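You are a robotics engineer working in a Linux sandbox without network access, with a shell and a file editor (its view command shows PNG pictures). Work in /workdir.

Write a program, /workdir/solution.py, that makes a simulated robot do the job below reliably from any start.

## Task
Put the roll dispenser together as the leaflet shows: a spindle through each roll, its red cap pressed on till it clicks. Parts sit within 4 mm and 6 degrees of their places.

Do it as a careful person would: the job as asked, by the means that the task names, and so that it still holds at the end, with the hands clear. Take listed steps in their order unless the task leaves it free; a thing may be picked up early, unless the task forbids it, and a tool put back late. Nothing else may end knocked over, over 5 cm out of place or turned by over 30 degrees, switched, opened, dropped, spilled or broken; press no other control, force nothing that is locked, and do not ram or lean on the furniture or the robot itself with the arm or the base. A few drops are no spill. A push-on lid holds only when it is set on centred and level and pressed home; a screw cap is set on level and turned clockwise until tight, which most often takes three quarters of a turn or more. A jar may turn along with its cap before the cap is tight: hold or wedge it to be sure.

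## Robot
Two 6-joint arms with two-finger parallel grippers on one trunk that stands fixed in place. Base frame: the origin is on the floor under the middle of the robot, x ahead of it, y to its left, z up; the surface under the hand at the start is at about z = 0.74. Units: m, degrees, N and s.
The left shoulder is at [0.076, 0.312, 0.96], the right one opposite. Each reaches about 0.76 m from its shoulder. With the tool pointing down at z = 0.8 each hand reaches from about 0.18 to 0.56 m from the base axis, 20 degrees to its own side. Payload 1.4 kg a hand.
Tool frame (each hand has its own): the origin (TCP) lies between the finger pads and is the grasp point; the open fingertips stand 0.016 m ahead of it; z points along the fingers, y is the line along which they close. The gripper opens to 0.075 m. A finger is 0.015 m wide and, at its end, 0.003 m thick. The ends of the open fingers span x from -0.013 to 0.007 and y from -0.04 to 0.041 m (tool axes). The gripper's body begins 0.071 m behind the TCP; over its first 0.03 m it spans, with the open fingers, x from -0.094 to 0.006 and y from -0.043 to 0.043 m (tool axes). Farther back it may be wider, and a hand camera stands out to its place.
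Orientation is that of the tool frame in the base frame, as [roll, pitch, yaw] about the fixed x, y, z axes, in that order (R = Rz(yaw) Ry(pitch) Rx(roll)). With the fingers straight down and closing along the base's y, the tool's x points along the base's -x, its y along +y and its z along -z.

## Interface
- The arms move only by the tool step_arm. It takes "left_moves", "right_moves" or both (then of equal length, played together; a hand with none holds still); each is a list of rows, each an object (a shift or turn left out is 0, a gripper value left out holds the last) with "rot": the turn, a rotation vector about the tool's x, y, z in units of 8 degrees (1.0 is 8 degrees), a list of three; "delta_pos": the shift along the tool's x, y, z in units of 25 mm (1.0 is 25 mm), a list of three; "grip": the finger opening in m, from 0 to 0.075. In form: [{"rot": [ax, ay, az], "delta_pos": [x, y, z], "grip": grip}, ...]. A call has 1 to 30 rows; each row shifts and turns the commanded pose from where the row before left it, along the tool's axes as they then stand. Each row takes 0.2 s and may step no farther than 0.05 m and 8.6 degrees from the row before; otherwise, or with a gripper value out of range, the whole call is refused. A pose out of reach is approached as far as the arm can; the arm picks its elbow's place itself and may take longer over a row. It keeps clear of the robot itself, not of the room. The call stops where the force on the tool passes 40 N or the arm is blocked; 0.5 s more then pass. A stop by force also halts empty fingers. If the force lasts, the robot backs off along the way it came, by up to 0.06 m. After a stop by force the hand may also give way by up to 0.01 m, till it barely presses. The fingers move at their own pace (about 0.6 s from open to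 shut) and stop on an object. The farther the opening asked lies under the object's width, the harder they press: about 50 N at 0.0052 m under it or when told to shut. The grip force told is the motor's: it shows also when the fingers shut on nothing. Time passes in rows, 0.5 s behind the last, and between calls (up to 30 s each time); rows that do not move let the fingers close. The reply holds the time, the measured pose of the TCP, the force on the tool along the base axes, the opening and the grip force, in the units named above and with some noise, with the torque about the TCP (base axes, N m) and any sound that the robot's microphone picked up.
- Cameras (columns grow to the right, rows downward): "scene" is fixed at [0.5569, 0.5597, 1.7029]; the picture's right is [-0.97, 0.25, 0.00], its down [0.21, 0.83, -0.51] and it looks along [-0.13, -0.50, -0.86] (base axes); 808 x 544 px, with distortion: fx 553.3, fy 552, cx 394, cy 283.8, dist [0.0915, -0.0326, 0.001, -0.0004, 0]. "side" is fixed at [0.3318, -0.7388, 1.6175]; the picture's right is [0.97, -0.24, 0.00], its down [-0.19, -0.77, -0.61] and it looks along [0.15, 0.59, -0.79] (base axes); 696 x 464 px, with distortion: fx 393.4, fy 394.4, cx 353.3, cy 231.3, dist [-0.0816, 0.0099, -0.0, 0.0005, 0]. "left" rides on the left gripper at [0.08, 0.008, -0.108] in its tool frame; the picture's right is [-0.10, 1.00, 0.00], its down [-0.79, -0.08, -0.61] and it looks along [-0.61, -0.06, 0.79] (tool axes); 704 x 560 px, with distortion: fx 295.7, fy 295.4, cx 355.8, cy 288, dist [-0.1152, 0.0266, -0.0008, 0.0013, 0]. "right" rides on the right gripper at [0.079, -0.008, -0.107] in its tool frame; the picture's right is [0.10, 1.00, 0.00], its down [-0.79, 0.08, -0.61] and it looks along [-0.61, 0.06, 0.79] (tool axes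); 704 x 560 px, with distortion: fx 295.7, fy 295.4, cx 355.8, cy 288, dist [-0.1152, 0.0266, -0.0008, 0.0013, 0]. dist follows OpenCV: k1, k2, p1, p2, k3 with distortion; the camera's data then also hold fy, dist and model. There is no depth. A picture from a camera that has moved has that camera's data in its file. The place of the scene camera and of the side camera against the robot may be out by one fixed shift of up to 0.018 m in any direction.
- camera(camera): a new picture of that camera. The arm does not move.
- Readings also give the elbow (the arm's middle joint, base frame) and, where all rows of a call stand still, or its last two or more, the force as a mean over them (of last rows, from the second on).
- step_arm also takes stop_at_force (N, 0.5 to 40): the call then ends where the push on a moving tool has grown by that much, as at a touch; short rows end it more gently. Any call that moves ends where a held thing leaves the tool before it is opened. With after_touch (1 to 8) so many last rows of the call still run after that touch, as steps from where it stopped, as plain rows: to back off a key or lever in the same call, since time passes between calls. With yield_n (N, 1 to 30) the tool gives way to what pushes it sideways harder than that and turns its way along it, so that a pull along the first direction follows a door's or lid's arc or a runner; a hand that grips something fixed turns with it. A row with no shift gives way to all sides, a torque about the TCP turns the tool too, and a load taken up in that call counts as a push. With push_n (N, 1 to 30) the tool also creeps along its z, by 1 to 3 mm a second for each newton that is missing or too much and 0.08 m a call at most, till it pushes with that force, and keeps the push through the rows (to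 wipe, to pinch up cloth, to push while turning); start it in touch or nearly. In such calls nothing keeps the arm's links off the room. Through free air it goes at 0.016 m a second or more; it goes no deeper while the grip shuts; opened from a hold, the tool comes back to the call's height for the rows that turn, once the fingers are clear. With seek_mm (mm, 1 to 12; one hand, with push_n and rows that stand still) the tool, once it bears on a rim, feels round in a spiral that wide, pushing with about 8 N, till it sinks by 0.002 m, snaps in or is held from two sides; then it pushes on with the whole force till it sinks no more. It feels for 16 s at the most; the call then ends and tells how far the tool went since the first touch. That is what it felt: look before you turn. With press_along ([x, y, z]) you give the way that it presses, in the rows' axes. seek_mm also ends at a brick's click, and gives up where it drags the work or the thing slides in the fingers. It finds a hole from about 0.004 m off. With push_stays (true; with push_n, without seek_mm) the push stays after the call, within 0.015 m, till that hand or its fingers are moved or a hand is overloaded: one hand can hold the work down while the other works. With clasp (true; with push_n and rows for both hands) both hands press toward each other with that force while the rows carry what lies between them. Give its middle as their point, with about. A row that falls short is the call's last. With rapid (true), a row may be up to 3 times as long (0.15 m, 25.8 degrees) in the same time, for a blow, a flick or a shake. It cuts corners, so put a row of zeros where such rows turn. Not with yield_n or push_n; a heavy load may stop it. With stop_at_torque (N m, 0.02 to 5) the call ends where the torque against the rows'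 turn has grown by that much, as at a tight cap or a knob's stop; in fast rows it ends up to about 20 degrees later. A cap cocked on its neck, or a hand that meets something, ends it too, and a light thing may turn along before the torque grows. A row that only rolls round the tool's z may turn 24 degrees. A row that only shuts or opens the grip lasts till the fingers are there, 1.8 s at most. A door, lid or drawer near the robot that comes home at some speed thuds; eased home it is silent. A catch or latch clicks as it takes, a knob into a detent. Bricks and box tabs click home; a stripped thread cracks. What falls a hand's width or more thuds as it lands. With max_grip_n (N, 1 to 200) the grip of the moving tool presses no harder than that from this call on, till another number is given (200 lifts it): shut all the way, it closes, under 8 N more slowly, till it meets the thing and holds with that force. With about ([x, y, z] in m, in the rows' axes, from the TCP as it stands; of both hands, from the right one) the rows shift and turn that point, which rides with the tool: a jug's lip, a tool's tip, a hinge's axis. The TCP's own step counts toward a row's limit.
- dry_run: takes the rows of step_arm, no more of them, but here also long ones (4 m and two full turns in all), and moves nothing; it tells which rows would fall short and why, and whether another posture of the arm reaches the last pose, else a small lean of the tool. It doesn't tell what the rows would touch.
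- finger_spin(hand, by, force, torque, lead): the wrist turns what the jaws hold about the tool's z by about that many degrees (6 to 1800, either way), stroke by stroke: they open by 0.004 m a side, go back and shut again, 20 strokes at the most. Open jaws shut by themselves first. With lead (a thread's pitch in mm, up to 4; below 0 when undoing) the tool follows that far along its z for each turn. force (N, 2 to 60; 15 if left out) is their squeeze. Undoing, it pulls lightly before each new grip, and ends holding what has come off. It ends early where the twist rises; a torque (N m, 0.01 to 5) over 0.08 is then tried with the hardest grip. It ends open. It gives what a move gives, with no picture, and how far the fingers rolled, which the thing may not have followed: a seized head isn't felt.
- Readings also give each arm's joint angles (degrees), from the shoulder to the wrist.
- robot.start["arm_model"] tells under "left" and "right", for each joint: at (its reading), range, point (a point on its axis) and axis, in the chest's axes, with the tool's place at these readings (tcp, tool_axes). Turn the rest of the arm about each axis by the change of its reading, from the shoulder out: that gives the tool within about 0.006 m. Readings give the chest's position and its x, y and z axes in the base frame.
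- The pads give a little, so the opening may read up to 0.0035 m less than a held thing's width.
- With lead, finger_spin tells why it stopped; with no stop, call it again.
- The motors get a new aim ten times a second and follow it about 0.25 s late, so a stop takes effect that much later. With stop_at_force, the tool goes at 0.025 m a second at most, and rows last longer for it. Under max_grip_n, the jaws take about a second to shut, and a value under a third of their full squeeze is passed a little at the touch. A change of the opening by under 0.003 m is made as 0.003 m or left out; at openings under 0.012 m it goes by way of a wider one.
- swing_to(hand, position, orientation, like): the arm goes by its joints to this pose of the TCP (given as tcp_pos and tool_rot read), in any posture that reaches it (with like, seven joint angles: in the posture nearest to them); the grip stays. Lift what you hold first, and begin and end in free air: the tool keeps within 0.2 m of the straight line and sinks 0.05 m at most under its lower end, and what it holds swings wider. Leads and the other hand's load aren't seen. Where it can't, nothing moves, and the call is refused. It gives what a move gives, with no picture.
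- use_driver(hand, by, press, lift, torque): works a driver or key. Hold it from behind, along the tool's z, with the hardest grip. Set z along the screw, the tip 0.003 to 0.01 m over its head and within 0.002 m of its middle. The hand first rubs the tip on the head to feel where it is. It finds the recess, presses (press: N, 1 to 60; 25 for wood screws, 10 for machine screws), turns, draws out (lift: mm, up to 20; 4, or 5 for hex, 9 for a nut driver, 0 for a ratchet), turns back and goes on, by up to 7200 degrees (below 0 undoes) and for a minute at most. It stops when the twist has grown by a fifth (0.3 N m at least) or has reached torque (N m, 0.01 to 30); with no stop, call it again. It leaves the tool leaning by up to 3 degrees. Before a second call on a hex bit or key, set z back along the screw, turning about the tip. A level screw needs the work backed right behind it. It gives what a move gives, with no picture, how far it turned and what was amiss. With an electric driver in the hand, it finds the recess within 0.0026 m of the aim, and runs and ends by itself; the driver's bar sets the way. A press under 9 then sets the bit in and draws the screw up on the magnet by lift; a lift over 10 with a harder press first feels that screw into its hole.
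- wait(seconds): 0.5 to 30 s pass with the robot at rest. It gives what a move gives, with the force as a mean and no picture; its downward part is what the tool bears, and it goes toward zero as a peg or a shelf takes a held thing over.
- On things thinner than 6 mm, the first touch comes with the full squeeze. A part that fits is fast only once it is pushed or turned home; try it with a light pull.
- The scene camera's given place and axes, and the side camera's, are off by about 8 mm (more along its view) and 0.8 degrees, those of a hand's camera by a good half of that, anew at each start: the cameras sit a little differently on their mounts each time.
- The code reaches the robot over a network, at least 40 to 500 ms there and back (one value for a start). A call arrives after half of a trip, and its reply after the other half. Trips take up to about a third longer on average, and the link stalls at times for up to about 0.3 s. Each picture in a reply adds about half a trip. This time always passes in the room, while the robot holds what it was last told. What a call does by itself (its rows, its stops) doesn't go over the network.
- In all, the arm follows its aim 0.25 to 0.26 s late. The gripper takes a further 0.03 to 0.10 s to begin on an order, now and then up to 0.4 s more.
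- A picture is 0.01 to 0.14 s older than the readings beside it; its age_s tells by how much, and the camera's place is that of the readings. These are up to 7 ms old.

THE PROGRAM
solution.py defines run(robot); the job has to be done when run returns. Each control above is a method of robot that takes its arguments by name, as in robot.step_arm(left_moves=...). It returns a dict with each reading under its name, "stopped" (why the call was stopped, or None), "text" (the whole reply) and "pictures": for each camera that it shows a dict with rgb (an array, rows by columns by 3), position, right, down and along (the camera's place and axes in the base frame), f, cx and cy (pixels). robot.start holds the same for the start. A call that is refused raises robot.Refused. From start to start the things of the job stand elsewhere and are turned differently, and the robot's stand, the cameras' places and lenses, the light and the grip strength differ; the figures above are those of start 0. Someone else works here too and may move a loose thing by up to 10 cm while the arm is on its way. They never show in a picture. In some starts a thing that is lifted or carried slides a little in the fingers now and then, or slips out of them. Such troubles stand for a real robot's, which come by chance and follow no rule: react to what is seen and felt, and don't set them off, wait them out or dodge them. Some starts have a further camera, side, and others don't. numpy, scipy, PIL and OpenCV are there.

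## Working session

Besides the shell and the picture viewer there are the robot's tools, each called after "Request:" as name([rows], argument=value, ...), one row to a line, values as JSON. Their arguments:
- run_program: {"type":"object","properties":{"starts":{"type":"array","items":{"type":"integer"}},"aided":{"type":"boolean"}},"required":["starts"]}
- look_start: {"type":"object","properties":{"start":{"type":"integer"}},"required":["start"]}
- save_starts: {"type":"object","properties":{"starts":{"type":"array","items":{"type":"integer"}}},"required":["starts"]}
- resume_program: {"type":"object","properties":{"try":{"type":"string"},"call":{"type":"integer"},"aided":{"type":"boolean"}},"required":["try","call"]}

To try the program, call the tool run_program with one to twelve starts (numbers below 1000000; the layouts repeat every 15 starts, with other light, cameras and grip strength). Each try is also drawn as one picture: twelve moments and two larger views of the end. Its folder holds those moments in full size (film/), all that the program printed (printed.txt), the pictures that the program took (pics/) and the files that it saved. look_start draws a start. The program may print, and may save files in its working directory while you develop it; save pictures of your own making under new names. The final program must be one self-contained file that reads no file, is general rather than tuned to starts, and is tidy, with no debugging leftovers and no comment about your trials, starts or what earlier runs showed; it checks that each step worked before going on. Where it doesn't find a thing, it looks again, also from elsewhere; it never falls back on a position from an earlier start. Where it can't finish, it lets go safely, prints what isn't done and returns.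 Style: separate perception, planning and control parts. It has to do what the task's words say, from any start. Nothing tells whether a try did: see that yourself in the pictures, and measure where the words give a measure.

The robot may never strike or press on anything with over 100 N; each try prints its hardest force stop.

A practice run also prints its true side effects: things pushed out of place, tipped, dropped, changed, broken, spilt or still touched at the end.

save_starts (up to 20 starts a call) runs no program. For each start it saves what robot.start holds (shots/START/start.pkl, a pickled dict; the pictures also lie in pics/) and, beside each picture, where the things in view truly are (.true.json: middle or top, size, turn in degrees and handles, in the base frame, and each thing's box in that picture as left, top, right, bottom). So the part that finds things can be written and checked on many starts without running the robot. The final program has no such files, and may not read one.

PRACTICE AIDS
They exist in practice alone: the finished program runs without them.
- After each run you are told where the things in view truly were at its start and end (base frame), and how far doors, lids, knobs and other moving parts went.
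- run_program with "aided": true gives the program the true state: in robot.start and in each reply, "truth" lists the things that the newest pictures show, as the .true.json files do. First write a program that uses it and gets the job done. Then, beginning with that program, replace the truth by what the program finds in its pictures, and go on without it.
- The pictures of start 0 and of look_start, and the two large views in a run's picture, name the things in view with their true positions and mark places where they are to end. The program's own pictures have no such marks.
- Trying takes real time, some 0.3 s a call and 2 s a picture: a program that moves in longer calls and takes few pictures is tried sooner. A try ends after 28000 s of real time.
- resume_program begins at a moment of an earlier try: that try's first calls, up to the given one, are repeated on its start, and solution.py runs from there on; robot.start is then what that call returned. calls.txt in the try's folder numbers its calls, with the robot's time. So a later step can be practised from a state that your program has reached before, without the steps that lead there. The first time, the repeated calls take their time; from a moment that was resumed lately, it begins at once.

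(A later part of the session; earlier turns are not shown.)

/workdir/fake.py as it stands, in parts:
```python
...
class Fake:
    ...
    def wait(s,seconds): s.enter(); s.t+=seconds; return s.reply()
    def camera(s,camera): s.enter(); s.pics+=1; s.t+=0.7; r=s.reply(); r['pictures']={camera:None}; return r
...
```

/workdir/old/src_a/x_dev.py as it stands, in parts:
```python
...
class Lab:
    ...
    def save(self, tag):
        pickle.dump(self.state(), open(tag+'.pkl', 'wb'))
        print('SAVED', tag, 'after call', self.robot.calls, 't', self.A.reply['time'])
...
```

```bash
cd /workdir && cp solution.py old/clean_u.py && cat > solution.py <<'E'
import numpy as np
def run(robot):
    s=robot.start
    print({k:v for k,v in s.items() if k not in('pictures','truth','arm_model')})
    for k in range(22):
        r=robot.camera(camera='right' if k<3 else 'scene')
        g=[t for t in r['truth'] if 'food' in t['name']]
        print(r['time'],[(t.get('centre'),t.get('yaw')) for t in g], r['right_width'], r.get('heard'))
        if k>8: robot.wait(seconds=0.5)
E
grep -l "no longer" runs/0*/printed.txt | wc -l; grep -h "roll is no longer" runs/0*/printed.txt | wc -l;  grep  "roll is no longer" runs/0*/printed.txt | cut -c1-130
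```

```text
43
42
runs/012_start33/printed.txt:Trying again: the brown roll is no longer in the left hand
runs/015_start31/printed.txt:Trying again: the green roll is no longer in the left hand
runs/015_start42/printed.txt:Trying again: the brown roll is no longer in the left hand
runs/016_start58/printed.txt:Trying again: the green roll is no longer in the left hand
runs/018_start61/printed.txt:Setback Trouble('the green roll is no longer in the left hand') call 40
runs/019_start72/printed.txt:Setback Trouble('the white roll is no longer in the left hand') call 54
runs/019_start75/printed.txt:Setback Trouble('the white roll is no longer in the left hand') call 94
runs/019_start78/printed.txt:Setback Trouble('the brown roll is no longer in the left hand') call 79
runs/019_start86/printed.txt:Setback Trouble('the white roll is no longer in the left hand') call 68
runs/019_start86/printed.txt:Setback Trouble('the white roll is no longer in the left hand') call 85
runs/024_start92/printed.txt:Setback Trouble('the green roll is no longer in the left hand') call 39
runs/024_start92/printed.txt:Setback Trouble('the white roll is no longer in the left hand') call 73
runs/028_start104/printed.txt:Setback Trouble('the brown roll is no longer in the left hand') call 98
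runs/029_start130/printed.txt:Setback: the white roll is no longer in the left hand
runs/029_start132/printed.txt:Setback: the white roll is no longer in the left hand
runs/034_start117/printed.txt:Setback Trouble('the white roll is no longer in the left hand') call 55
runs/035_start140/printed.txt:Setback Trouble('the white roll is no longer in the right hand') call 75
runs/035_start146/printed.txt:Setback Trouble('the green roll is no longer in the right hand') call 22
runs/035_start146/printed.txt:Setback Trouble('the green roll is no longer in the right hand') call 74
runs/036_start150/printed.txt:Setback Trouble('the white roll is no longer in the left hand') call 69
runs/036_start150/printed.txt:Setback Trouble('the white roll is no longer in the left hand') call 86
runs/036_start152/printed.txt:Setback Trouble('the brown roll is no longer in the left hand') call 81
runs/036_start160/printed.txt:Setback Trouble('the brown roll is no longer in the left hand') call 86
runs/036_start163/printed.txt:Setback Trouble('the white roll is no longer in the left hand') call 59
runs/039_start168/printed.txt:Setback Trouble('the green roll is no longer in the left hand') call 38
runs/039_start175/printed.txt:Setback Trouble('the white roll is no longer in the left hand') call 58
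runs/040_start177/printed.txt:Setback Trouble('the white roll is no longer in the left hand') call 60
runs/040_start181/printed.txt:Setback Trouble('the white roll is no longer in the left hand') call 60
runs/040_start188/printed.txt:Setback Trouble('the green roll is no longer in the left hand') call 26
runs/042_start184/printed.txt:Setback Trouble('the green roll is no longer in the right hand') call 24
runs/042_start193/printed.txt:Setback Trouble('the green roll is no longer in the left hand') call 41
runs/042_start193/printed.txt:Setback Trouble('the white roll is no longer in the left hand') call 76
runs/042_start193/printed.txt:Setback Trouble('the white roll is no longer in the left hand') call 94
runs/043_start202/printed.txt:Setback Trouble('the green roll is no longer in the left hand') call 24
runs/043_start202/printed.txt:Setback Trouble('the green roll is no longer in the left hand') call 47
runs/044_start1209/printed.txt:Setback: the brown roll is no longer in the left hand
runs/044_start1217/printed.txt:Setback: the white roll is no longer in the left hand
runs/044_start1220/printed.txt:Setback: the green roll is no longer in the left hand
runs/047_start224/printed.txt:Setback Trouble('the white roll is no longer in the left hand') call 70
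runs/049_start1221/printed.txt:Setback: the green roll is no longer in the left hand
runs/049_start1225/printed.txt:Setback: the white roll is no longer in the left hand
runs/049_start1229/printed.txt:Setback: the green roll is no longer in the right hand
```

Request:
resume_program(try="049_start1229", call=22, aided=true)

```text
start 1229: the program crashed; ended at 40 s after 1 calls; force stops 0; side effects: dp bags on the floor; picture: runs/050_start1229/film.png
truly, at the start (base frame, m): dispenser frame middle [0.553, -0.21, 0.769], turned -97.0 degrees; baking paper refill middle [0.493, 0.047, 0.762], turned -107.0 degrees; cling film refill middle [0.694, 0.127, 0.762], turned -113.0 degrees; food bag refill middle [0.34, -0.191, 0.762], turned -67.0 degrees; spindle middle [0.41, -0.535, 0.761], turned 30.0 degrees; spindle middle [0.462, -0.504, 0.761], turned 30.0 degrees; spindle middle [0.514, -0.474, 0.761], turned 30.0 degrees; guide bar middle [0.525, -0.737, 0.751], turned 20.0 degrees; end cap middle [0.427, 0.182, 0.754], turned 27.0 degrees; end cap middle [0.484, 0.297, 0.754], turned 29.0 degrees; end cap middle [0.397, 0.096, 0.754], turned -15.0 degrees; red label screen middle [0.457, 0.575, 0.746], turned -85.0 degrees; spindle rest middle [0.456, -0.495, 0.752], turned -60.0 degrees; yellow label screen middle [0.542, 0.597, 0.746], turned -93.0 degrees
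truly, at the end (base frame, m): dispenser frame middle [0.553, -0.21, 0.769], turned -97.0 degrees; baking paper refill middle [0.493, 0.047, 0.762], turned -107.0 degrees; cling film refill middle [0.694, 0.127, 0.762], turned -113.0 degrees; food bag refill middle [0.275, -0.219, 0.762], turned -67.0 degrees; spindle middle [0.41, -0.535, 0.761], turned 30.0 degrees; spindle middle [0.462, -0.504, 0.761], turned 30.0 degrees; spindle middle [0.514, -0.474, 0.761], turned 30.0 degrees; guide bar middle [0.525, -0.737, 0.751], turned 20.0 degrees; end cap middle [0.427, 0.182, 0.754], turned 27.0 degrees; end cap middle [0.484, 0.297, 0.754], turned 29.0 degrees; end cap middle [0.397, 0.096, 0.754], turned -15.0 degrees; red label screen middle [0.457, 0.575, 0.746], turned -85.0 degrees; spindle rest middle [0.456, -0.495, 0.752], turned -60.0 degrees; yellow label screen middle [0.542, 0.597, 0.746], turned -93.0 degrees
{'stopped': 'stopped in row 5 (right hand): the held thing left the tool; the commanded pose is now the measured one', 'text': "time: 40.1\nleft_tcp_pos: [0.2664, 0.4094, 0.9655]\nleft_tool_rot: [-177.3, 0.8, -176.5]\nleft_wrist_force: [0.3, 0.1, 0.0]\nleft_ft_torque: [0.03, -0.01, 0.04]\nleft_width: 0.075\nleft_finger_force: 0.0\nleft_joint angles: [-25.8, 0.8, 0.0, 107.0, 72.5, 87.2, -22.3]\nleft_elbow: [0.081, 0.3098, 1.224]\nright_tcp_pos: [0.3402, -0.1987, 0.8245]\nright_tool_rot: [176.1, 7.9, -70.2]\nright_wrist_force: [-1.4, -0.3, -1.0]\nright_ft_torque: [-0.02, -0.02, 0.02]\nright_width: 0.036\nright_finger_force: 0.0\nright_joint angles: [23.7, 18.8, 0.0, 119.0, 45.6, 81.9, -86.6]\nright_elbow: [0.1559, -0.258, 1.2102]\nright joints allow a turn about the tool's z of: [220.0, -30.0]\nchest position: [0.0001, -0.0001, 0.96]\nchest axes: [[1.0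, 0.0, 0.0], [0.0, 1.0, 0.0], [0.0, 0.0, 1.0]]\nstopped in row 5 (right hand): the held thing left the tool; the commanded pose is now the measured one", 'time': 40.1, 'left_tcp_pos': [0.2664, 0.4094, 0.9655], 'left_tool_rot': [-177.3, 0.8, -176.5], 'left_wrist_force': [0.3, 0.1, 0.0], 'left_ft_torque': [0.03, -0.01, 0.04], 'left_width': 0.075, 'left_finger_force': 0.0, 'left_joint angles': [-25.8, 0.8, 0.0, 107.0, 72.5, 87.2, -22.3], 'left_elbow': [0.081, 0.3098, 1.224], 'right_tcp_pos': [0.3402, -0.1987, 0.8245], 'right_tool_rot': [176.1, 7.9, -70.2], 'right_wrist_force': [-1.4, -0.3, -1.0], 'right_ft_torque': [-0.02, -0.02, 0.02], 'right_width': 0.036, 'right_finger_force': 0.0, 'right_joint angles': [23.7, 18.8, 0.0, 119.0, 45.6, 81.9, -86.6], 'right_elbow': [0.1559, -0.258, 1.2102], "right joints allow a turn about the tool's z of": [220.0, -30.0], 'chest position': [0.0001, -0.0001, 0.96], 'chest axes': [[1.0, 0.0, 0.0], [0.0, 1.0, 0.0], [0.0, 0.0, 1.0]], 'stopped in row 5 (right hand)': 'the held thing left the tool; the commanded pose is now the measured one'}
Traceback (most recent call last):
  File "solution.py", line 8, in run
    print(r['time'],[(t.get('centre'),t.get('yaw')) for t in g], r['right_width'], r.get('heard'))
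          ~^^^^^^^^
KeyError: 'time'
```

```bash
cd /workdir && cat > solution.py <<'E'
import numpy as np
def run(robot):
    s=robot.start
    print([(t.get('centre'),t.get('yaw')) for t in s.get('truth',[]) if 'food' in t['name']])
    for k in range(14):
        r=robot.camera(camera='right' if k<3 else 'scene')
        g=[t for t in r['truth'] if 'food' in t['name']]
        print(k,[(t.get('centre'),t.get('yaw')) for t in g], r['text'][:60].replace('\n',' '))
        if k>4: print(robot.wait(seconds=0.5)['time'])
E
```

```text
(no output)
```

Request:
resume_program(try="049_start1229", call=22, aided=true)

```text
start 1229: the program ran to its end; ended at 52 s after 23 calls; force stops 0; side effects: dp bags on the floor; picture: runs/051_start1229/film.png
truly, at the start (base frame, m): dispenser frame middle [0.553, -0.21, 0.769], turned -97.0 degrees; baking paper refill middle [0.493, 0.047, 0.762], turned -107.0 degrees; cling film refill middle [0.694, 0.127, 0.762], turned -113.0 degrees; food bag refill middle [0.34, -0.191, 0.762], turned -67.0 degrees; spindle middle [0.41, -0.535, 0.761], turned 30.0 degrees; spindle middle [0.462, -0.504, 0.761], turned 30.0 degrees; spindle middle [0.514, -0.474, 0.761], turned 30.0 degrees; guide bar middle [0.525, -0.737, 0.751], turned 20.0 degrees; end cap middle [0.427, 0.182, 0.754], turned 27.0 degrees; end cap middle [0.484, 0.297, 0.754], turned 29.0 degrees; end cap middle [0.397, 0.096, 0.754], turned -15.0 degrees; red label screen middle [0.457, 0.575, 0.746], turned -85.0 degrees; spindle rest middle [0.456, -0.495, 0.752], turned -60.0 degrees; yellow label screen middle [0.542, 0.597, 0.746], turned -93.0 degrees
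truly, at the end (base frame, m): dispenser frame middle [0.553, -0.21, 0.769], turned -97.0 degrees; baking paper refill middle [0.493, 0.047, 0.762], turned -107.0 degrees; cling film refill middle [0.694, 0.127, 0.762], turned -113.0 degrees; food bag refill middle [-0.526, -0.434, 0.022], turned 6.0 degrees; spindle middle [0.41, -0.535, 0.761], turned 30.0 degrees; spindle middle [0.462, -0.504, 0.761], turned 30.0 degrees; spindle middle [0.514, -0.474, 0.761], turned 30.0 degrees; guide bar middle [0.525, -0.737, 0.751], turned 20.0 degrees; end cap middle [0.427, 0.182, 0.754], turned 27.0 degrees; end cap middle [0.484, 0.297, 0.754], turned 29.0 degrees; end cap middle [0.397, 0.096, 0.754], turned -15.0 degrees; red label screen middle [0.457, 0.575, 0.746], turned -85.0 degrees; spindle rest middle [0.456, -0.495, 0.752], turned -60.0 degrees; yellow label screen middle [0.542, 0.597, 0.746], turned -93.0 degrees
[([0.292, -0.212, 0.762], -67.0)]
0 [([0.283, -0.215, 0.762], -67.0)] taken
1 [([0.264, -0.224, 0.762], -67.0)] taken
2 [([0.249, -0.23, 0.762], -67.0)] taken
3 [([0.235, -0.236, 0.762], -67.0)] taken
4 [([0.223, -0.241, 0.762], -67.0)] taken
5 [([0.213, -0.246, 0.762], -67.0)] taken
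42.1
6 [([-0.052, -0.304, 0.174], -160.0)] taken
43.4
7 [([-0.527, -0.43, 0.022], 6.0)] taken
44.6
8 [([-0.526, -0.434, 0.022], 6.0)] taken
45.8
9 [([-0.526, -0.434, 0.022], 6.0)] taken
47.0
10 [([-0.526, -0.434, 0.022], 6.0)] taken
48.3
11 [([-0.526, -0.434, 0.022], 6.0)] taken
49.5
12 [([-0.526, -0.434, 0.022], 6.0)] taken
50.7
13 [([-0.526, -0.434, 0.022], 6.0)] taken
52.0
```

```bash
cd /workdir && cat runs/051_start1229/calls.txt | tail -25; sed -n 1,60p src/x_dev.py
```

```text
21 38.4 s step_arm
22 40.1 s step_arm
23 40.2 s camera
24 40.4 s camera
25 40.5 s camera
26 40.7 s camera
27 40.8 s camera
28 41.0 s camera
29 42.1 s wait
30 42.2 s camera
31 43.4 s wait
32 43.4 s camera
33 44.6 s wait
34 44.7 s camera
35 45.8 s wait
36 45.9 s camera
37 47.0 s wait
38 47.1 s camera
39 48.3 s wait
40 48.4 s camera
41 49.5 s wait
42 49.6 s camera
43 50.7 s wait
44 50.8 s camera
45 52.0 s wait
import pickle, time, os, traceback
np.set_printoptions(precision=1, suppress=True, linewidth=200)
TW = np.array([MM]*3+[DEG]*3)
KIND={'dispenser frame':['frame'],'spindle rest':['rest'],'food bag refill':['green roll'],'cling film refill':['white roll'],'baking paper refill':['brown roll'],'guide bar':['bar'],'spindle':list(SPINDLES),'end cap':list(CAPS)}
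TRACE = open('trace.txt', 'w')
def say(*a):
    print(*a, file=TRACE, flush=True)
class Recorder:
    def __init__(self, robot):
        self.robot, self.start, self.Refused, self.calls = robot, robot.start, robot.Refused, 0
        self.file = open('log.pkl', 'wb'); pickle.dump(('start', {}, robot.start), self.file); self.truth = robot.start.get('truth')
    def __getattr__(self, name):
        def call(**kw):
            r = getattr(self.robot, name)(**kw); self.calls += 1
            pickle.dump((name, kw, r), self.file); self.file.flush()
            if name == 'camera': self.truth = r.get('truth')
            return r
        return call
def short(n): return n.replace('spindle ', 's').replace(' roll', '').replace('ap ', '')
def compare(B, TR, names=THINGS):
    out = []
    for n in names:
        if not B.knows(n): out.append(short(n)+':-'); continue
        T = B.pose(n); c = [t for t in TR or [] if n in KIND.get(t['name'], []) and 'centre' in t]
        if not c: out.append('%s:(%d,%d,%d/%d)' % (short(n), *(T[:3, 3]/MM).round(), round(heading(T)/DEG))); continue
        t = min(c, key=lambda t: norm(t['centre'][:2]-T[:2, 3])); yaw = t['yaw']-(90 if n in SPINDLES+CAPS else 0)
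        d = (apply(T, (0, 0, .029 if n == 'frame' else .012 if n == 'rest' else 0))-t['centre'])/MM
        out.append('%s:%d,%d,%d/%d' % (short(n), *d.round(), round(wrap(heading(T)/DEG-yaw, 180 if n in ROLLS+('bar', 'rest') else 360))))
    return ' '.join(out)
def stack():
    return [f.name for f in traceback.extract_stack() if f.filename.endswith('solution.py') or f.filename == '<string>']
class DevArms(Arms):
    drop = None   # rows of carrying left till the load is let fall
    def play(self, aims, grips=None, **options):
        try:
            hand = next(iter(aims)); load = self.belief.load(hand)
            if self.drop is not None and load and load != 'frame' and len(aims) == 1 and not grips and not norm(self.push[hand].force):
                own = aims[hand]
                if self.drop >= len(own): self.drop -= len(own)
                else:
                    k = self.drop; self.drop = None
                    if k > 27: super().play({hand: own[:k - 5]}); own = own[k - 5:]; k = 5
                    rows = self.rows(hand, own[:k + 2]); rows[k]['grip'] = min(OPEN, self.belief.opening[hand] + 0.016)
                    self.take(self.robot.step_arm(**{hand + '_moves': rows})); self.aim[hand] = self.belief.read_joints[hand]
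                    self.take(self.robot.wait(seconds=0.5))
                    say('DROP', load, 'at', (self.belief.pose(load)[:3, 3] / MM).round())
                    self.belief.opening[hand] = 0.0
                    self.check_loads()
            return super().play(aims, grips, **options)
        finally:
            r, B = self.reply, self.belief
            for h in aims:
                load = B.load(h); rel = ''
                if load and load != 'frame' and B.knows('frame'):
                    T = B.relative(load, 'frame')[0]
                    if norm(T[:3, 3]) < 0.32:
                        rel = 'on frame %s %s' % (apply(T, (-.133, 0, 0) if load in SPINDLES else (-.09, 0, 0) if load not in CAPS else (0, 0, 0))/MM, apply(T, (.111, 0, 0))/MM if load in SPINDLES else apply(T, (.09, 0, 0))/MM if load not in CAPS else T[:3, 0]/DEG)
                say('  %d t%.0f %s %s n%d at%s F%s w%.1f lead%s push%.0f' % (self.robot.calls, r['time'], '>'.join([f.name for f in traceback.extract_stack()][-4:-1]), h[0].upper(), len(aims[h]), (B.pose(h)[:3, 3]/MM).round().astype(int), np.round(r[h+'_wrist_force']).astype(int), r[h+'_width']/MM, np.round(self.spare_lead(h)/DEG).astype(int), norm(self.push[h].force)), rel, r['stopped'] or '', r.get('heard') or '')
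class DevJob(Job):
    def __init__(self, robot):
```

```bash
cd /workdir && cp old/clean_u.py solution.py && cmp solution.py runs/049_start1232/solution.py && echo same && cat > ends/049.txt <<'E'
1221: dispenser frame middle [0.326, 0.217, 0.769], turned -77.0 degrees; baking paper refill middle [0.283, 0.208, 0.776], turned -77.0 degrees; cling film refill middle [0.341, 0.223, 0.776], turned 103.0 degrees; food bag refill middle [0.4, 0.236, 0.776], turned 103.0 degrees; spindle middle [0.4, 0.231, 0.776], turned 13.0 degrees; spindle middle [0.283, 0.203, 0.776], turned 13.0 degrees; spindle middle [0.343, 0.217, 0.776], turned 13.0 degrees; guide bar middle [0.24, 0.197, 0.765], turned -77.0 degrees; end cap middle [0.312, 0.345, 0.776], turned 13.0 degrees; end cap middle [0.37, 0.358, 0.776], turned -167.0 degrees; end cap middle [0.253, 0.33, 0.776], turned 13.0 degrees
1222: dispenser frame middle [0.404, 0.102, 0.769], turned -72.0 degrees; baking paper refill middle [0.363, 0.088, 0.776], turned 108.0 degrees; cling film refill middle [0.42, 0.105, 0.776], turned -72.0 degrees; food bag refill middle [0.475, 0.126, 0.776], turned 108.0 degrees; spindle middle [0.364, 0.084, 0.776], turned 18.0 degrees; spindle middle [0.421, 0.103, 0.776], turned -162.0 degrees; spindle middle [0.477, 0.121, 0.776], turned 18.0 degrees; guide bar middle [0.319, 0.074, 0.765], turned 108.0 degrees; end cap middle [0.323, 0.208, 0.776], turned 18.0 degrees; end cap middle [0.38, 0.227, 0.776], turned 18.0 degrees; end cap middle [0.436, 0.246, 0.776], turned 18.0 degrees
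1223: dispenser frame middle [0.417, 0.304, 0.769], turned -99.0 degrees; baking paper refill middle [0.373, 0.312, 0.776], turned 81.0 degrees; cling film refill middle [0.434, 0.303, 0.776], turned 81.0 degrees; food bag refill middle [0.491, 0.294, 0.776], turned 81.0 degrees; spindle middle [0.373, 0.307, 0.776], turned -9.0 degrees; spindle middle [0.432, 0.297, 0.776], turned -9.0 degrees; spindle middle [0.492, 0.288, 0.776], turned -9.0 degrees; guide bar middle [0.329, 0.319, 0.765], turned -99.0 degrees; end cap middle [0.511, 0.418, 0.776], turned -9.0 degrees; end cap middle [0.393, 0.436, 0.776], turned -9.0 degrees; end cap middle [0.452, 0.427, 0.776], turned -9.0 degrees
1224: dispenser frame middle [0.389, 0.122, 0.769], turned -99.0 degrees; baking paper refill middle [0.346, 0.129, 0.776], turned 81.0 degrees; cling film refill middle [0.405, 0.119, 0.776], turned 81.0 degrees; food bag refill middle [0.464, 0.111, 0.776], turned -100.0 degrees; spindle middle [0.464, 0.105, 0.776], turned -10.0 degrees; spindle middle [0.405, 0.115, 0.776], turned -9.0 degrees; spindle middle [0.346, 0.125, 0.776], turned -9.0 degrees; guide bar middle [0.302, 0.137, 0.765], turned -100.0 degrees; end cap middle [0.485, 0.234, 0.776], turned -10.0 degrees; end cap middle [0.426, 0.245, 0.776], turned -9.0 degrees; end cap middle [0.367, 0.254, 0.776], turned -9.0 degrees
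1225: dispenser frame middle [0.352, 0.341, 0.769], turned -92.0 degrees; baking paper refill middle [0.308, 0.341, 0.776], turned 89.0 degrees; cling film refill middle [0.368, 0.34, 0.776], turned 88.0 degrees; food bag refill middle [0.427, 0.341, 0.776], turned -92.0 degrees; spindle middle [0.308, 0.338, 0.776], turned -1.0 degrees; spindle middle [0.368, 0.336, 0.776], turned -1.0 degrees; spindle middle [0.427, 0.333, 0.776], turned 178.0 degrees; guide bar middle [0.263, 0.344, 0.765], turned 89.0 degrees; end cap middle [0.431, 0.464, 0.776], turned -2.0 degrees; end cap middle [0.311, 0.469, 0.776], turned -1.0 degrees; end cap middle [0.371, 0.467, 0.776], turned -1.0 degrees
1226: dispenser frame middle [0.362, -0.202, 0.769], turned -109.0 degrees; baking paper refill middle [0.32, -0.188, 0.776], turned -109.0 degrees; cling film refill middle [0.377, -0.207, 0.776], turned -109.0 degrees; food bag refill middle [0.434, -0.226, 0.776], turned 71.0 degrees; spindle middle [0.432, -0.23, 0.776], turned -19.0 degrees; spindle middle [0.375, -0.211, 0.776], turned -19.0 degrees; spindle middle [0.318, -0.191, 0.776], turned -19.0 degrees; guide bar middle [0.277, -0.172, 0.765], turned -109.0 degrees; end cap middle [0.474, -0.106, 0.776], turned -19.0 degrees; end cap middle [0.417, -0.087, 0.776], turned -19.0 degrees; end cap middle [0.361, -0.067, 0.776], turned -19.0 degrees
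1227: dispenser frame middle [0.479, 0.088, 0.769], turned -77.0 degrees; baking paper refill middle [0.437, 0.079, 0.776], turned -76.0 degrees; cling film refill middle [0.495, 0.094, 0.776], turned -76.0 degrees; food bag refill middle [0.553, 0.106, 0.776], turned 103.0 degrees; spindle middle [0.438, 0.074, 0.776], turned 13.0 degrees; spindle middle [0.555, 0.102, 0.776], turned -167.0 degrees; spindle middle [0.496, 0.088, 0.776], turned 14.0 degrees; guide bar middle [0.393, 0.067, 0.765], turned 103.0 degrees; end cap middle [0.465, 0.215, 0.776], turned 14.0 degrees; end cap middle [0.408, 0.201, 0.776], turned 13.0 degrees; end cap middle [0.524, 0.229, 0.776], turned 13.0 degrees
1228: dispenser frame middle [0.385, 0.099, 0.769], turned -78.0 degrees; baking paper refill middle [0.342, 0.091, 0.776], turned 102.0 degrees; cling film refill middle [0.4, 0.102, 0.776], turned 102.0 degrees; food bag refill middle [0.46, 0.116, 0.776], turned -78.0 degrees; spindle middle [0.461, 0.111, 0.776], turned 12.0 degrees; spindle middle [0.344, 0.086, 0.776], turned 12.0 degrees; spindle middle [0.402, 0.099, 0.776], turned 12.0 degrees; guide bar middle [0.299, 0.081, 0.765], turned 102.0 degrees; end cap middle [0.375, 0.227, 0.776], turned 12.0 degrees; end cap middle [0.316, 0.214, 0.776], turned 12.0 degrees; end cap middle [0.434, 0.239, 0.776], turned 12.0 degrees
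1230: dispenser frame middle [0.392, 0.032, 0.769], turned -88.0 degrees; baking paper refill middle [0.349, 0.032, 0.776], turned 92.0 degrees; cling film refill middle [0.408, 0.033, 0.776], turned -88.0 degrees; food bag refill middle [0.469, 0.036, 0.776], turned 92.0 degrees; spindle middle [0.347, 0.027, 0.776], turned 2.0 degrees; spindle middle [0.468, 0.031, 0.776], turned 2.0 degrees; spindle middle [0.407, 0.029, 0.776], turned 2.0 degrees; guide bar middle [0.302, 0.03, 0.765], turned -88.0 degrees; end cap middle [0.402, 0.16, 0.776], turned 2.0 degrees; end cap middle [0.463, 0.162, 0.776], turned 2.0 degrees; end cap middle [0.343, 0.158, 0.776], turned 2.0 degrees
1231: dispenser frame middle [0.437, 0.305, 0.769], turned -109.0 degrees; baking paper refill middle [0.396, 0.321, 0.776], turned 71.0 degrees; cling film refill middle [0.452, 0.302, 0.776], turned -110.0 degrees; food bag refill middle [0.509, 0.283, 0.776], turned 71.0 degrees; spindle middle [0.394, 0.315, 0.776], turned 161.0 degrees; spindle middle [0.507, 0.277, 0.776], turned 161.0 degrees; spindle middle [0.451, 0.296, 0.776], turned -19.0 degrees; guide bar middle [0.353, 0.335, 0.765], turned 71.0 degrees; end cap middle [0.437, 0.439, 0.776], turned -19.0 degrees; end cap middle [0.494, 0.42, 0.776], turned -19.0 degrees; end cap middle [0.55, 0.4, 0.776], turned 161.0 degrees
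1232: dispenser frame middle [0.356, 0.044, 0.769], turned -83.0 degrees; baking paper refill middle [0.313, 0.039, 0.776], turned 97.0 degrees; cling film refill middle [0.371, 0.047, 0.776], turned 97.0 degrees; food bag refill middle [0.432, 0.055, 0.776], turned 97.0 degrees; spindle middle [0.313, 0.035, 0.776], turned 7.0 degrees; spindle middle [0.372, 0.042, 0.776], turned 7.0 degrees; spindle middle [0.431, 0.05, 0.776], turned 7.0 degrees; guide bar middle [0.267, 0.034, 0.765], turned -83.0 degrees; end cap middle [0.356, 0.172, 0.776], turned 7.0 degrees; end cap middle [0.297, 0.165, 0.776], turned 7.0 degrees; end cap middle [0.415, 0.18, 0.776], turned 7.0 degrees
E
python3 chk.py < ends/049.txt | cut -c1-220
python3 - <<'E'
from PIL import Image
import glob
fs=[f for f in sorted(glob.glob('/workdir/runs/049_start*/film.png')) if '1229' not in f]
M=Image.new('RGB',(1920,1600))
for i,f in enumerate(fs):
    g=sorted(glob.glob(f.replace('film.png','film/*.png')))[-1]
    M.paste(Image.open(g).convert('RGB').resize((640,400)),((i%3)*640,(i//3)*400))
M.save('/workdir/v/ends049.png')
E
grep -v "camera\|step_arm$" runs/049_start1231/calls.txt | head
```

```text
same
1221 n 10 worst 2.4 | baki -1.2,0.1 | clin -2.4,-0.0 | food -1.3,0.4 | spin -0.5,-0.8 | spin -0.3,-1.1 | spin -0.1,0.5 | bar -0.5,0.7 | cap -0.8,0.0 | cap 0.0,-0.5 | cap 0.2,-0.8
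1222 n 10 worst 2.2 | baki 0.5,0.7 | clin 2.2,0.1 | food -0.6,-1.1 | spin 0.6,0.4 | spin 0.4,0.5 | spin 0.8,-0.7 | bar -0.0,-0.5 | cap 1.0,0.3 | cap 0.8,0.4 | cap 0.3,-0.5
1223 n 10 worst 1.8 | baki -1.3,-0.7 | clin -1.6,1.0 | food -1.2,-1.3 | spin -0.4,0.0 | spin 0.7,-0.1 | spin 0.6,0.6 | bar -1.6,-0.3 | cap 0.2,-0.2 | cap 0.1,0.5 | cap 0.1,0.2
1224 n 10 worst 1.3 | baki -0.0,0.4 | clin 0.4,0.3 | food -1.2,-0.2 | spin 0.8,0.8 | spin 0.3,0.9 | spin -0.1,1.1 | bar -0.9,0.7 | cap 1.1,0.8 | cap -0.3,0.8 | cap 0.2,1.1
1225 n 10 worst 2.2 | baki 1.2,0.0 | clin 0.6,0.0 | food -2.0,-1.0 | spin 0.2,0.1 | spin 0.6,0.1 | spin 2.0,-0.8 | bar -0.7,-0.0 | cap 2.0,-0.3 | cap 0.1,-0.3 | cap 0.5,-0.3
1226 n 10 worst 1.5 | baki 0.3,-0.3 | clin -0.1,-0.2 | food -0.5,-0.1 | spin -0.1,-0.7 | spin 0.3,-0.8 | spin -0.2,-1.2 | bar -0.9,-1.1 | cap -0.0,-1.0 | cap 0.4,-1.1 | cap -0.4,-0.6
1227 n 10 worst 2.3 | baki -1.1,1.1 | clin -2.1,1.0 | food -0.2,0.2 | spin 0.0,0.9 | spin 0.1,1.2 | spin -0.0,0.5 | bar 0.3,0.5 | cap 0.2,0.0 | cap 0.5,1.3 | cap 0.4,0.7
1228 n 10 worst 1.3 | baki -1.2,0.3 | clin 0.2,-0.7 | food -1.0,0.9 | spin 0.1,0.8 | spin 0.2,1.2 | spin -0.4,0.6 | bar -0.4,1.1 | cap -0.3,1.0 | cap 0.1,0.5 | cap 0.3,1.2
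1230 n 10 worst 1.8 | baki -1.5,1.0 | clin -0.4,0.0 | food -1.3,1.1 | spin -0.6,-1.1 | spin -0.3,-0.1 | spin -0.5,-1.1 | bar -1.2,-1.0 | cap -0.6,-1.4 | cap -0.4,-0.4 | cap -0.7,-0.5
1231 n 10 worst 3.0 | baki -1.6,0.0 | clin -2.1,-0.8 | food -2.9,-0.8 | spin 0.7,0.1 | spin -0.5,-0.7 | spin -0.1,0.2 | bar -0.7,-0.2 | cap 0.4,-0.0 | cap -0.3,0.1 | cap 0.2,-0.5
1232 n 10 worst 1.8 | baki -0.3,0.7 | clin -1.1,-0.7 | food -1.6,0.8 | spin -0.3,0.2 | spin -0.1,-0.4 | spin -0.8,-0.8 | bar -0.9,-0.6 | cap -0.0,-0.4 | cap -0.3,0.2 | cap -0.8,-0.8
121 206.2 s wait
244 399.8 s wait
```

View /workdir/v/ends049.png

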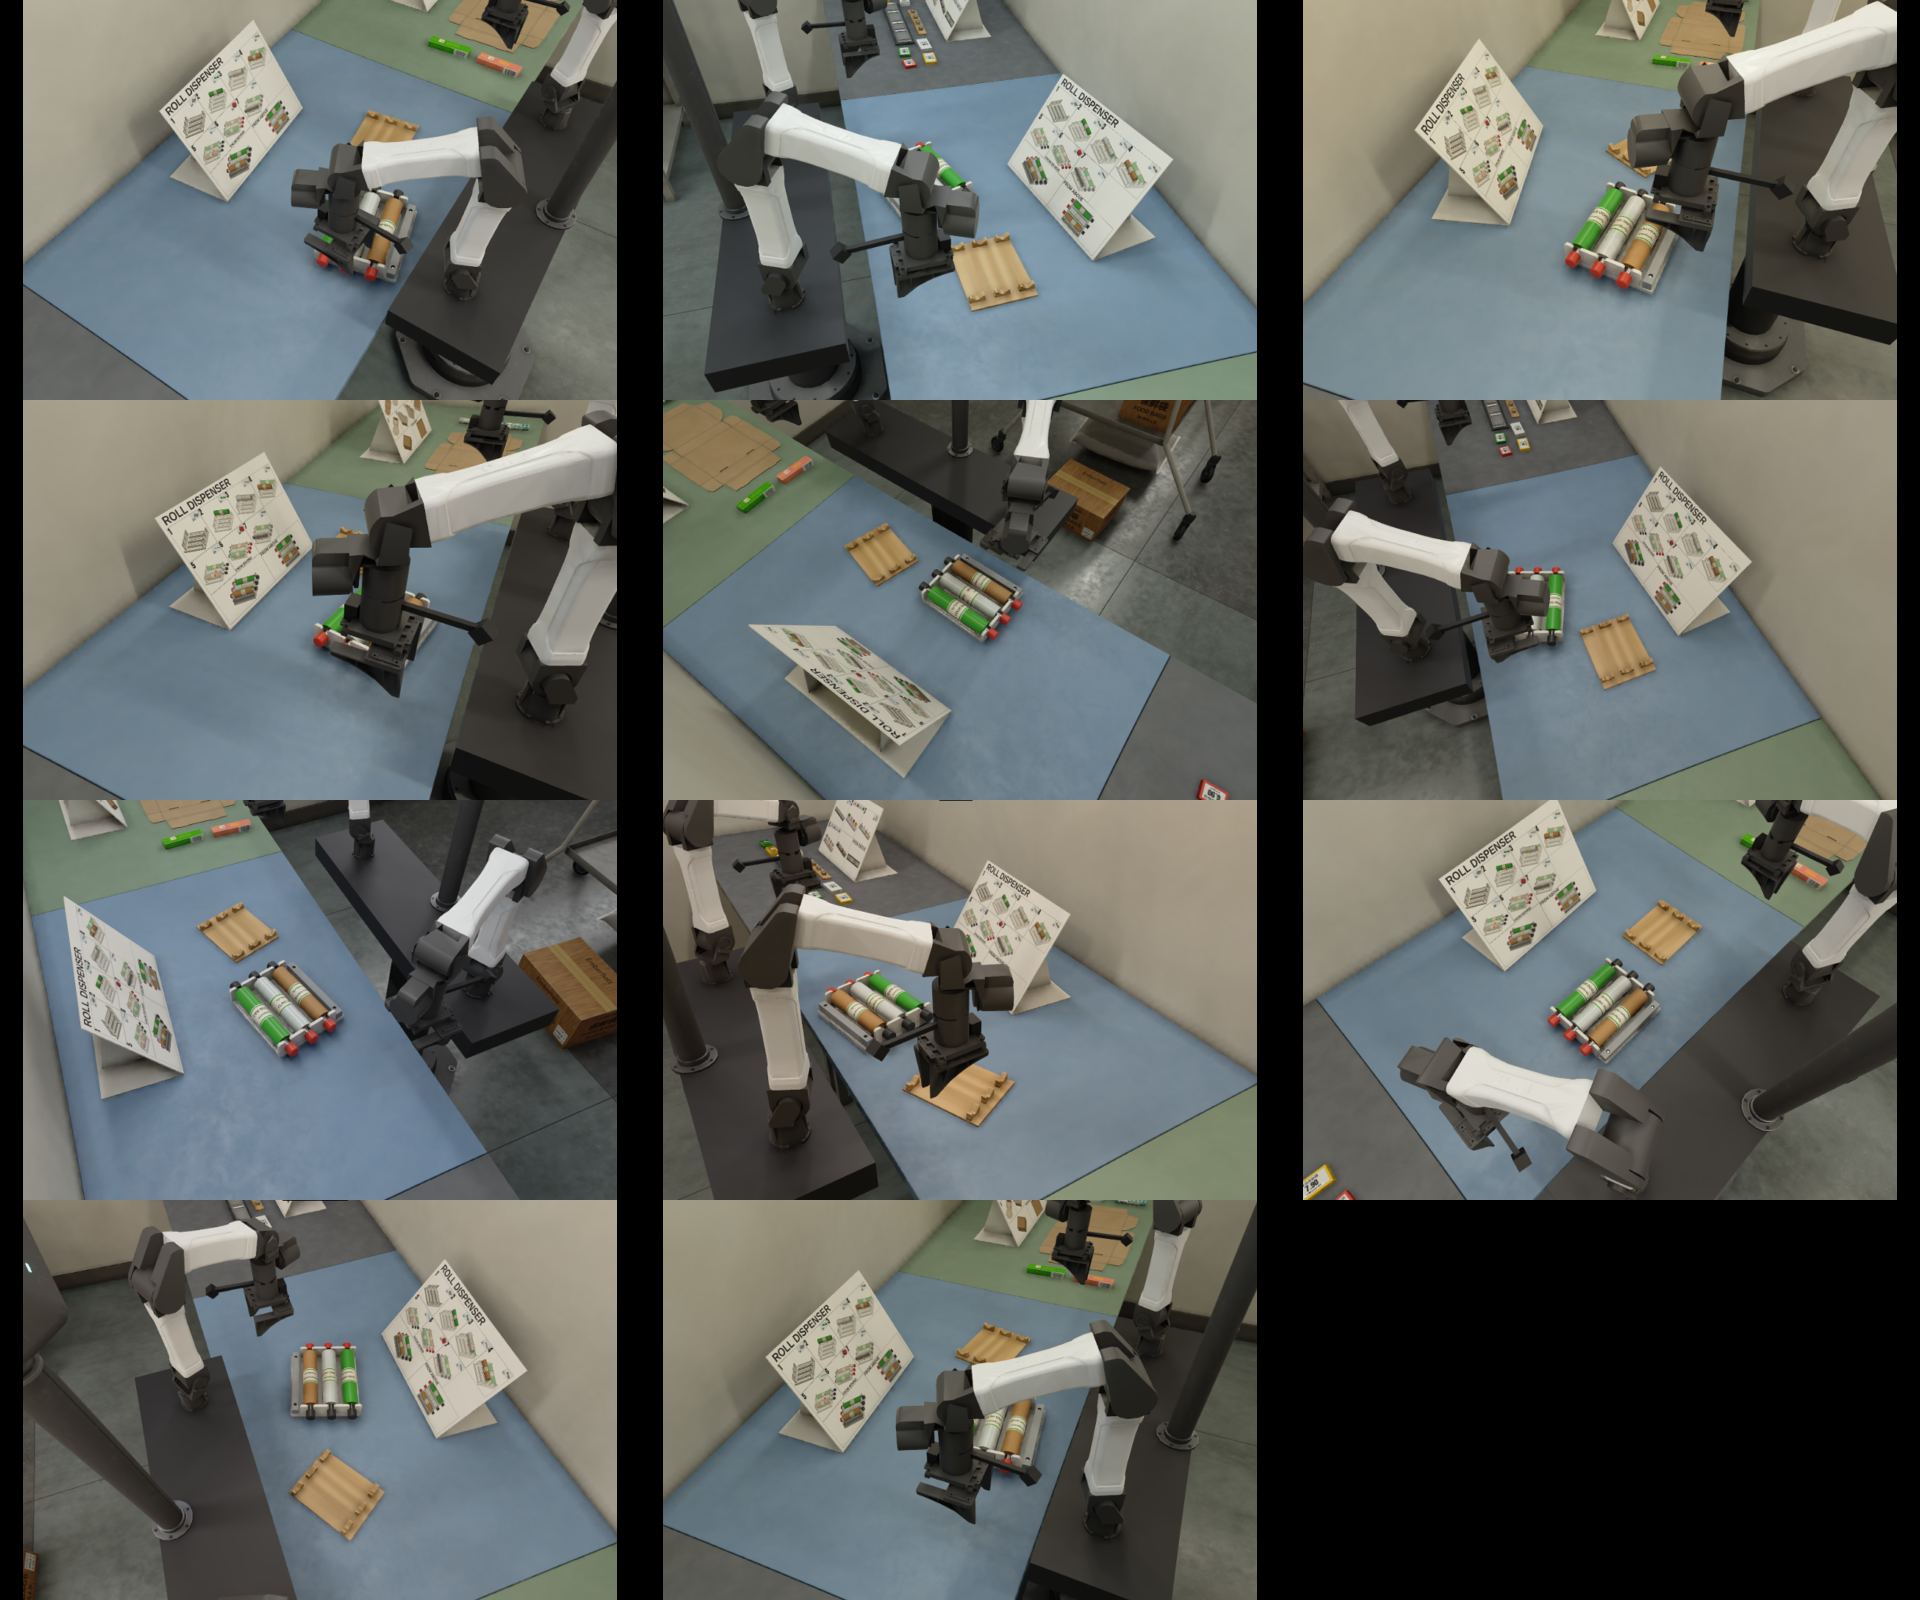

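```bash
cd /workdir && sed -n '112,128p;232,262p' runs/049_start1231/calls.txt | tr '\n' ';'; ls runs/049_start1231/film; cat > /tmp/probe.py <<'E'
def run(robot):
    print(robot.start['text'])
E
cp /tmp/probe.py solution.py
```

```text
112 188.4 s camera;113 190.8 s step_arm;114 191.7 s step_arm;115 193.0 s step_arm;116 194.1 s step_arm;117 195.8 s step_arm;118 199.3 s step_arm;119 202.4 s step_arm;120 202.6 s camera;121 206.2 s wait;122 206.4 s camera;123 210.2 s step_arm;124 211.1 s step_arm;125 211.9 s step_arm;126 214.9 s step_arm;127 215.1 s camera;128 216.9 s step_arm;232 384.3 s step_arm;233 385.4 s step_arm;234 386.6 s step_arm;235 387.6 s step_arm;236 388.7 s step_arm;237 389.8 s step_arm;238 391.1 s step_arm;239 392.8 s step_arm;240 393.7 s step_arm;241 395.0 s step_arm;242 397.1 s step_arm;243 398.1 s step_arm;244 399.8 s wait;245 400.7 s step_arm;246 401.6 s step_arm;247 402.6 s step_arm;248 404.1 s step_arm;249 405.2 s step_arm;250 406.7 s step_arm;251 406.8 s camera;252 410.4 s step_arm;253 410.6 s camera;254 411.8 s step_arm;255 411.9 s camera;256 413.5 s step_arm;257 414.3 s step_arm;258 415.6 s step_arm;259 416.7 s step_arm;260 418.4 s step_arm;261 421.4 s step_arm;262 421.6 s camera;00_0s.png
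01_19s.png
02_52s.png
03_80s.png
04_119s.png
05_149s.png
06_210s.png
07_263s.png
08_372s.png
09_461s.png
10_601s.png
11_611s.png
```

Request:
resume_program(try="049_start1231", call=243, aided=true)

```text
start 1231: the program ran to its end; ended at 398 s after 0 calls; force stops 1, the hardest at 53 N; side effects: dp spindle is still touched; dp cap is still touched; picture: runs/052_start1231/film.png
truly, at the start (base frame, m): dispenser frame middle [0.512, 0.25, 0.769], turned -85.0 degrees; baking paper refill middle [0.25, 0.682, 0.762], turned -90.0 degrees; cling film refill middle [0.271, 0.342, 0.762], turned 72.0 degrees; food bag refill middle [0.561, 0.514, 0.762], turned -73.0 degrees; spindle middle [0.299, -0.072, 0.761], turned 32.0 degrees; spindle middle [0.35, -0.04, 0.761], turned 32.0 degrees; spindle middle [0.401, -0.008, 0.761], turned 32.0 degrees; guide bar middle [0.511, -0.253, 0.751], turned -14.0 degrees; end cap middle [0.378, 0.642, 0.754], turned 11.0 degrees; end cap middle [0.5, 0.701, 0.754], turned -4.0 degrees; end cap middle [0.444, 0.674, 0.754], turned -19.0 degrees; foil sample middle [0.248, -0.549, 0.751], turned -2.0 degrees; paper sample middle [0.423, -0.554, 0.751], turned 3.0 degrees; spindle rest middle [0.344, -0.031, 0.752], turned -58.0 degrees; sample box inner wall middle [0.338, -0.669, 0.741], turned to -0.0 degrees (shut 90.0, open 0.0); sample box wall top middle [0.338, -0.7, 0.741], turned to -0.0 degrees (shut 90.0, open 0.0)
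truly, at the end (base frame, m): dispenser frame middle [0.437, 0.305, 0.769], turned -109.0 degrees; baking paper refill middle [0.395, 0.321, 0.777], turned 71.0 degrees; cling film refill middle [0.452, 0.302, 0.776], turned -110.0 degrees; food bag refill middle [0.508, 0.283, 0.776], turned 71.0 degrees; spindle middle [0.393, 0.315, 0.779], turned 154.0 degrees; spindle middle [0.508, 0.276, 0.776], turned 161.0 degrees; spindle middle [0.451, 0.296, 0.776], turned -19.0 degrees; guide bar middle [0.511, -0.253, 0.751], turned -14.0 degrees; end cap middle [0.437, 0.438, 0.775], turned -14.0 degrees; end cap middle [0.5, 0.701, 0.754], turned -4.0 degrees; end cap middle [0.444, 0.674, 0.754], turned -19.0 degrees; spindle rest middle [0.344, -0.031, 0.752], turned -58.0 degrees; leaflet middle [0.78, 0.224, 0.873], turned -94.0 degrees
truly, parts that move: sample box inner wall turns from 90 (shut) to 0 (open) degrees: -0 at the start, -0 to -0 on the way, -0 at the end; sample box wall top turns from 90 (shut) to 0 (open) degrees: -0 at the start, -0 to -0 on the way, -0 at the end; sample box front wall turns from 90 (shut) to 0 (open) degrees: -0 at the start, -0 to -0 on the way, -0 at the end
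time: 398.1
left_tcp_pos: [0.4355, 0.4377, 0.7804]
left_tool_rot: [179.5, -9.6, -110.2]
left_wrist_force: [3.1, 6.2, 8.5]
left_ft_torque: [-0.03, 0.14, 0.01]
left_width: 0.027
left_finger_force: 59.5
left_joint angles: [-26.9, 53.3, 0.0, 75.7, 58.5, 83.8, 42.4]
left_elbow: [0.266, 0.4051, 1.1181]
right_tcp_pos: [0.3478, 0.1958, 0.7947]
right_tool_rot: [-179.5, 33.7, -107.7]
right_wrist_force: [-2.7, -4.4, 1.1]
right_ft_torque: [0.26, -0.13, 0.05]
right_width: 0.0267
right_finger_force: 59.4
right_joint angles: [58.7, 56.9, 0.0, 66.5, 23.6, 83.0, -11.4]
right_elbow: [0.1849, -0.0942, 1.1041]
left joints allow a turn about the tool's z of: [170.0, -70.0]
right joints allow a turn about the tool's z of: [130.0, -110.0]
chest position: [-0.0001, -0.0001, 0.9601]
chest axes: [[1.0, 0.0, 0.0001], [0.0, 1.0, 0.0], [-0.0001, 0.0, 1.0]]
heard: snap
stops so far: 1, the hardest at 53 N
stopped in row 1 (left hand): the force on the tool passed its limit at 53 N (the readings are from after the stop); the commanded pose is now the measured one
```

```bash
cd /workdir && cp old/clean_u.py solution.py && cmp solution.py runs/049_start1232/solution.py && echo restored
```

```text
restored
```

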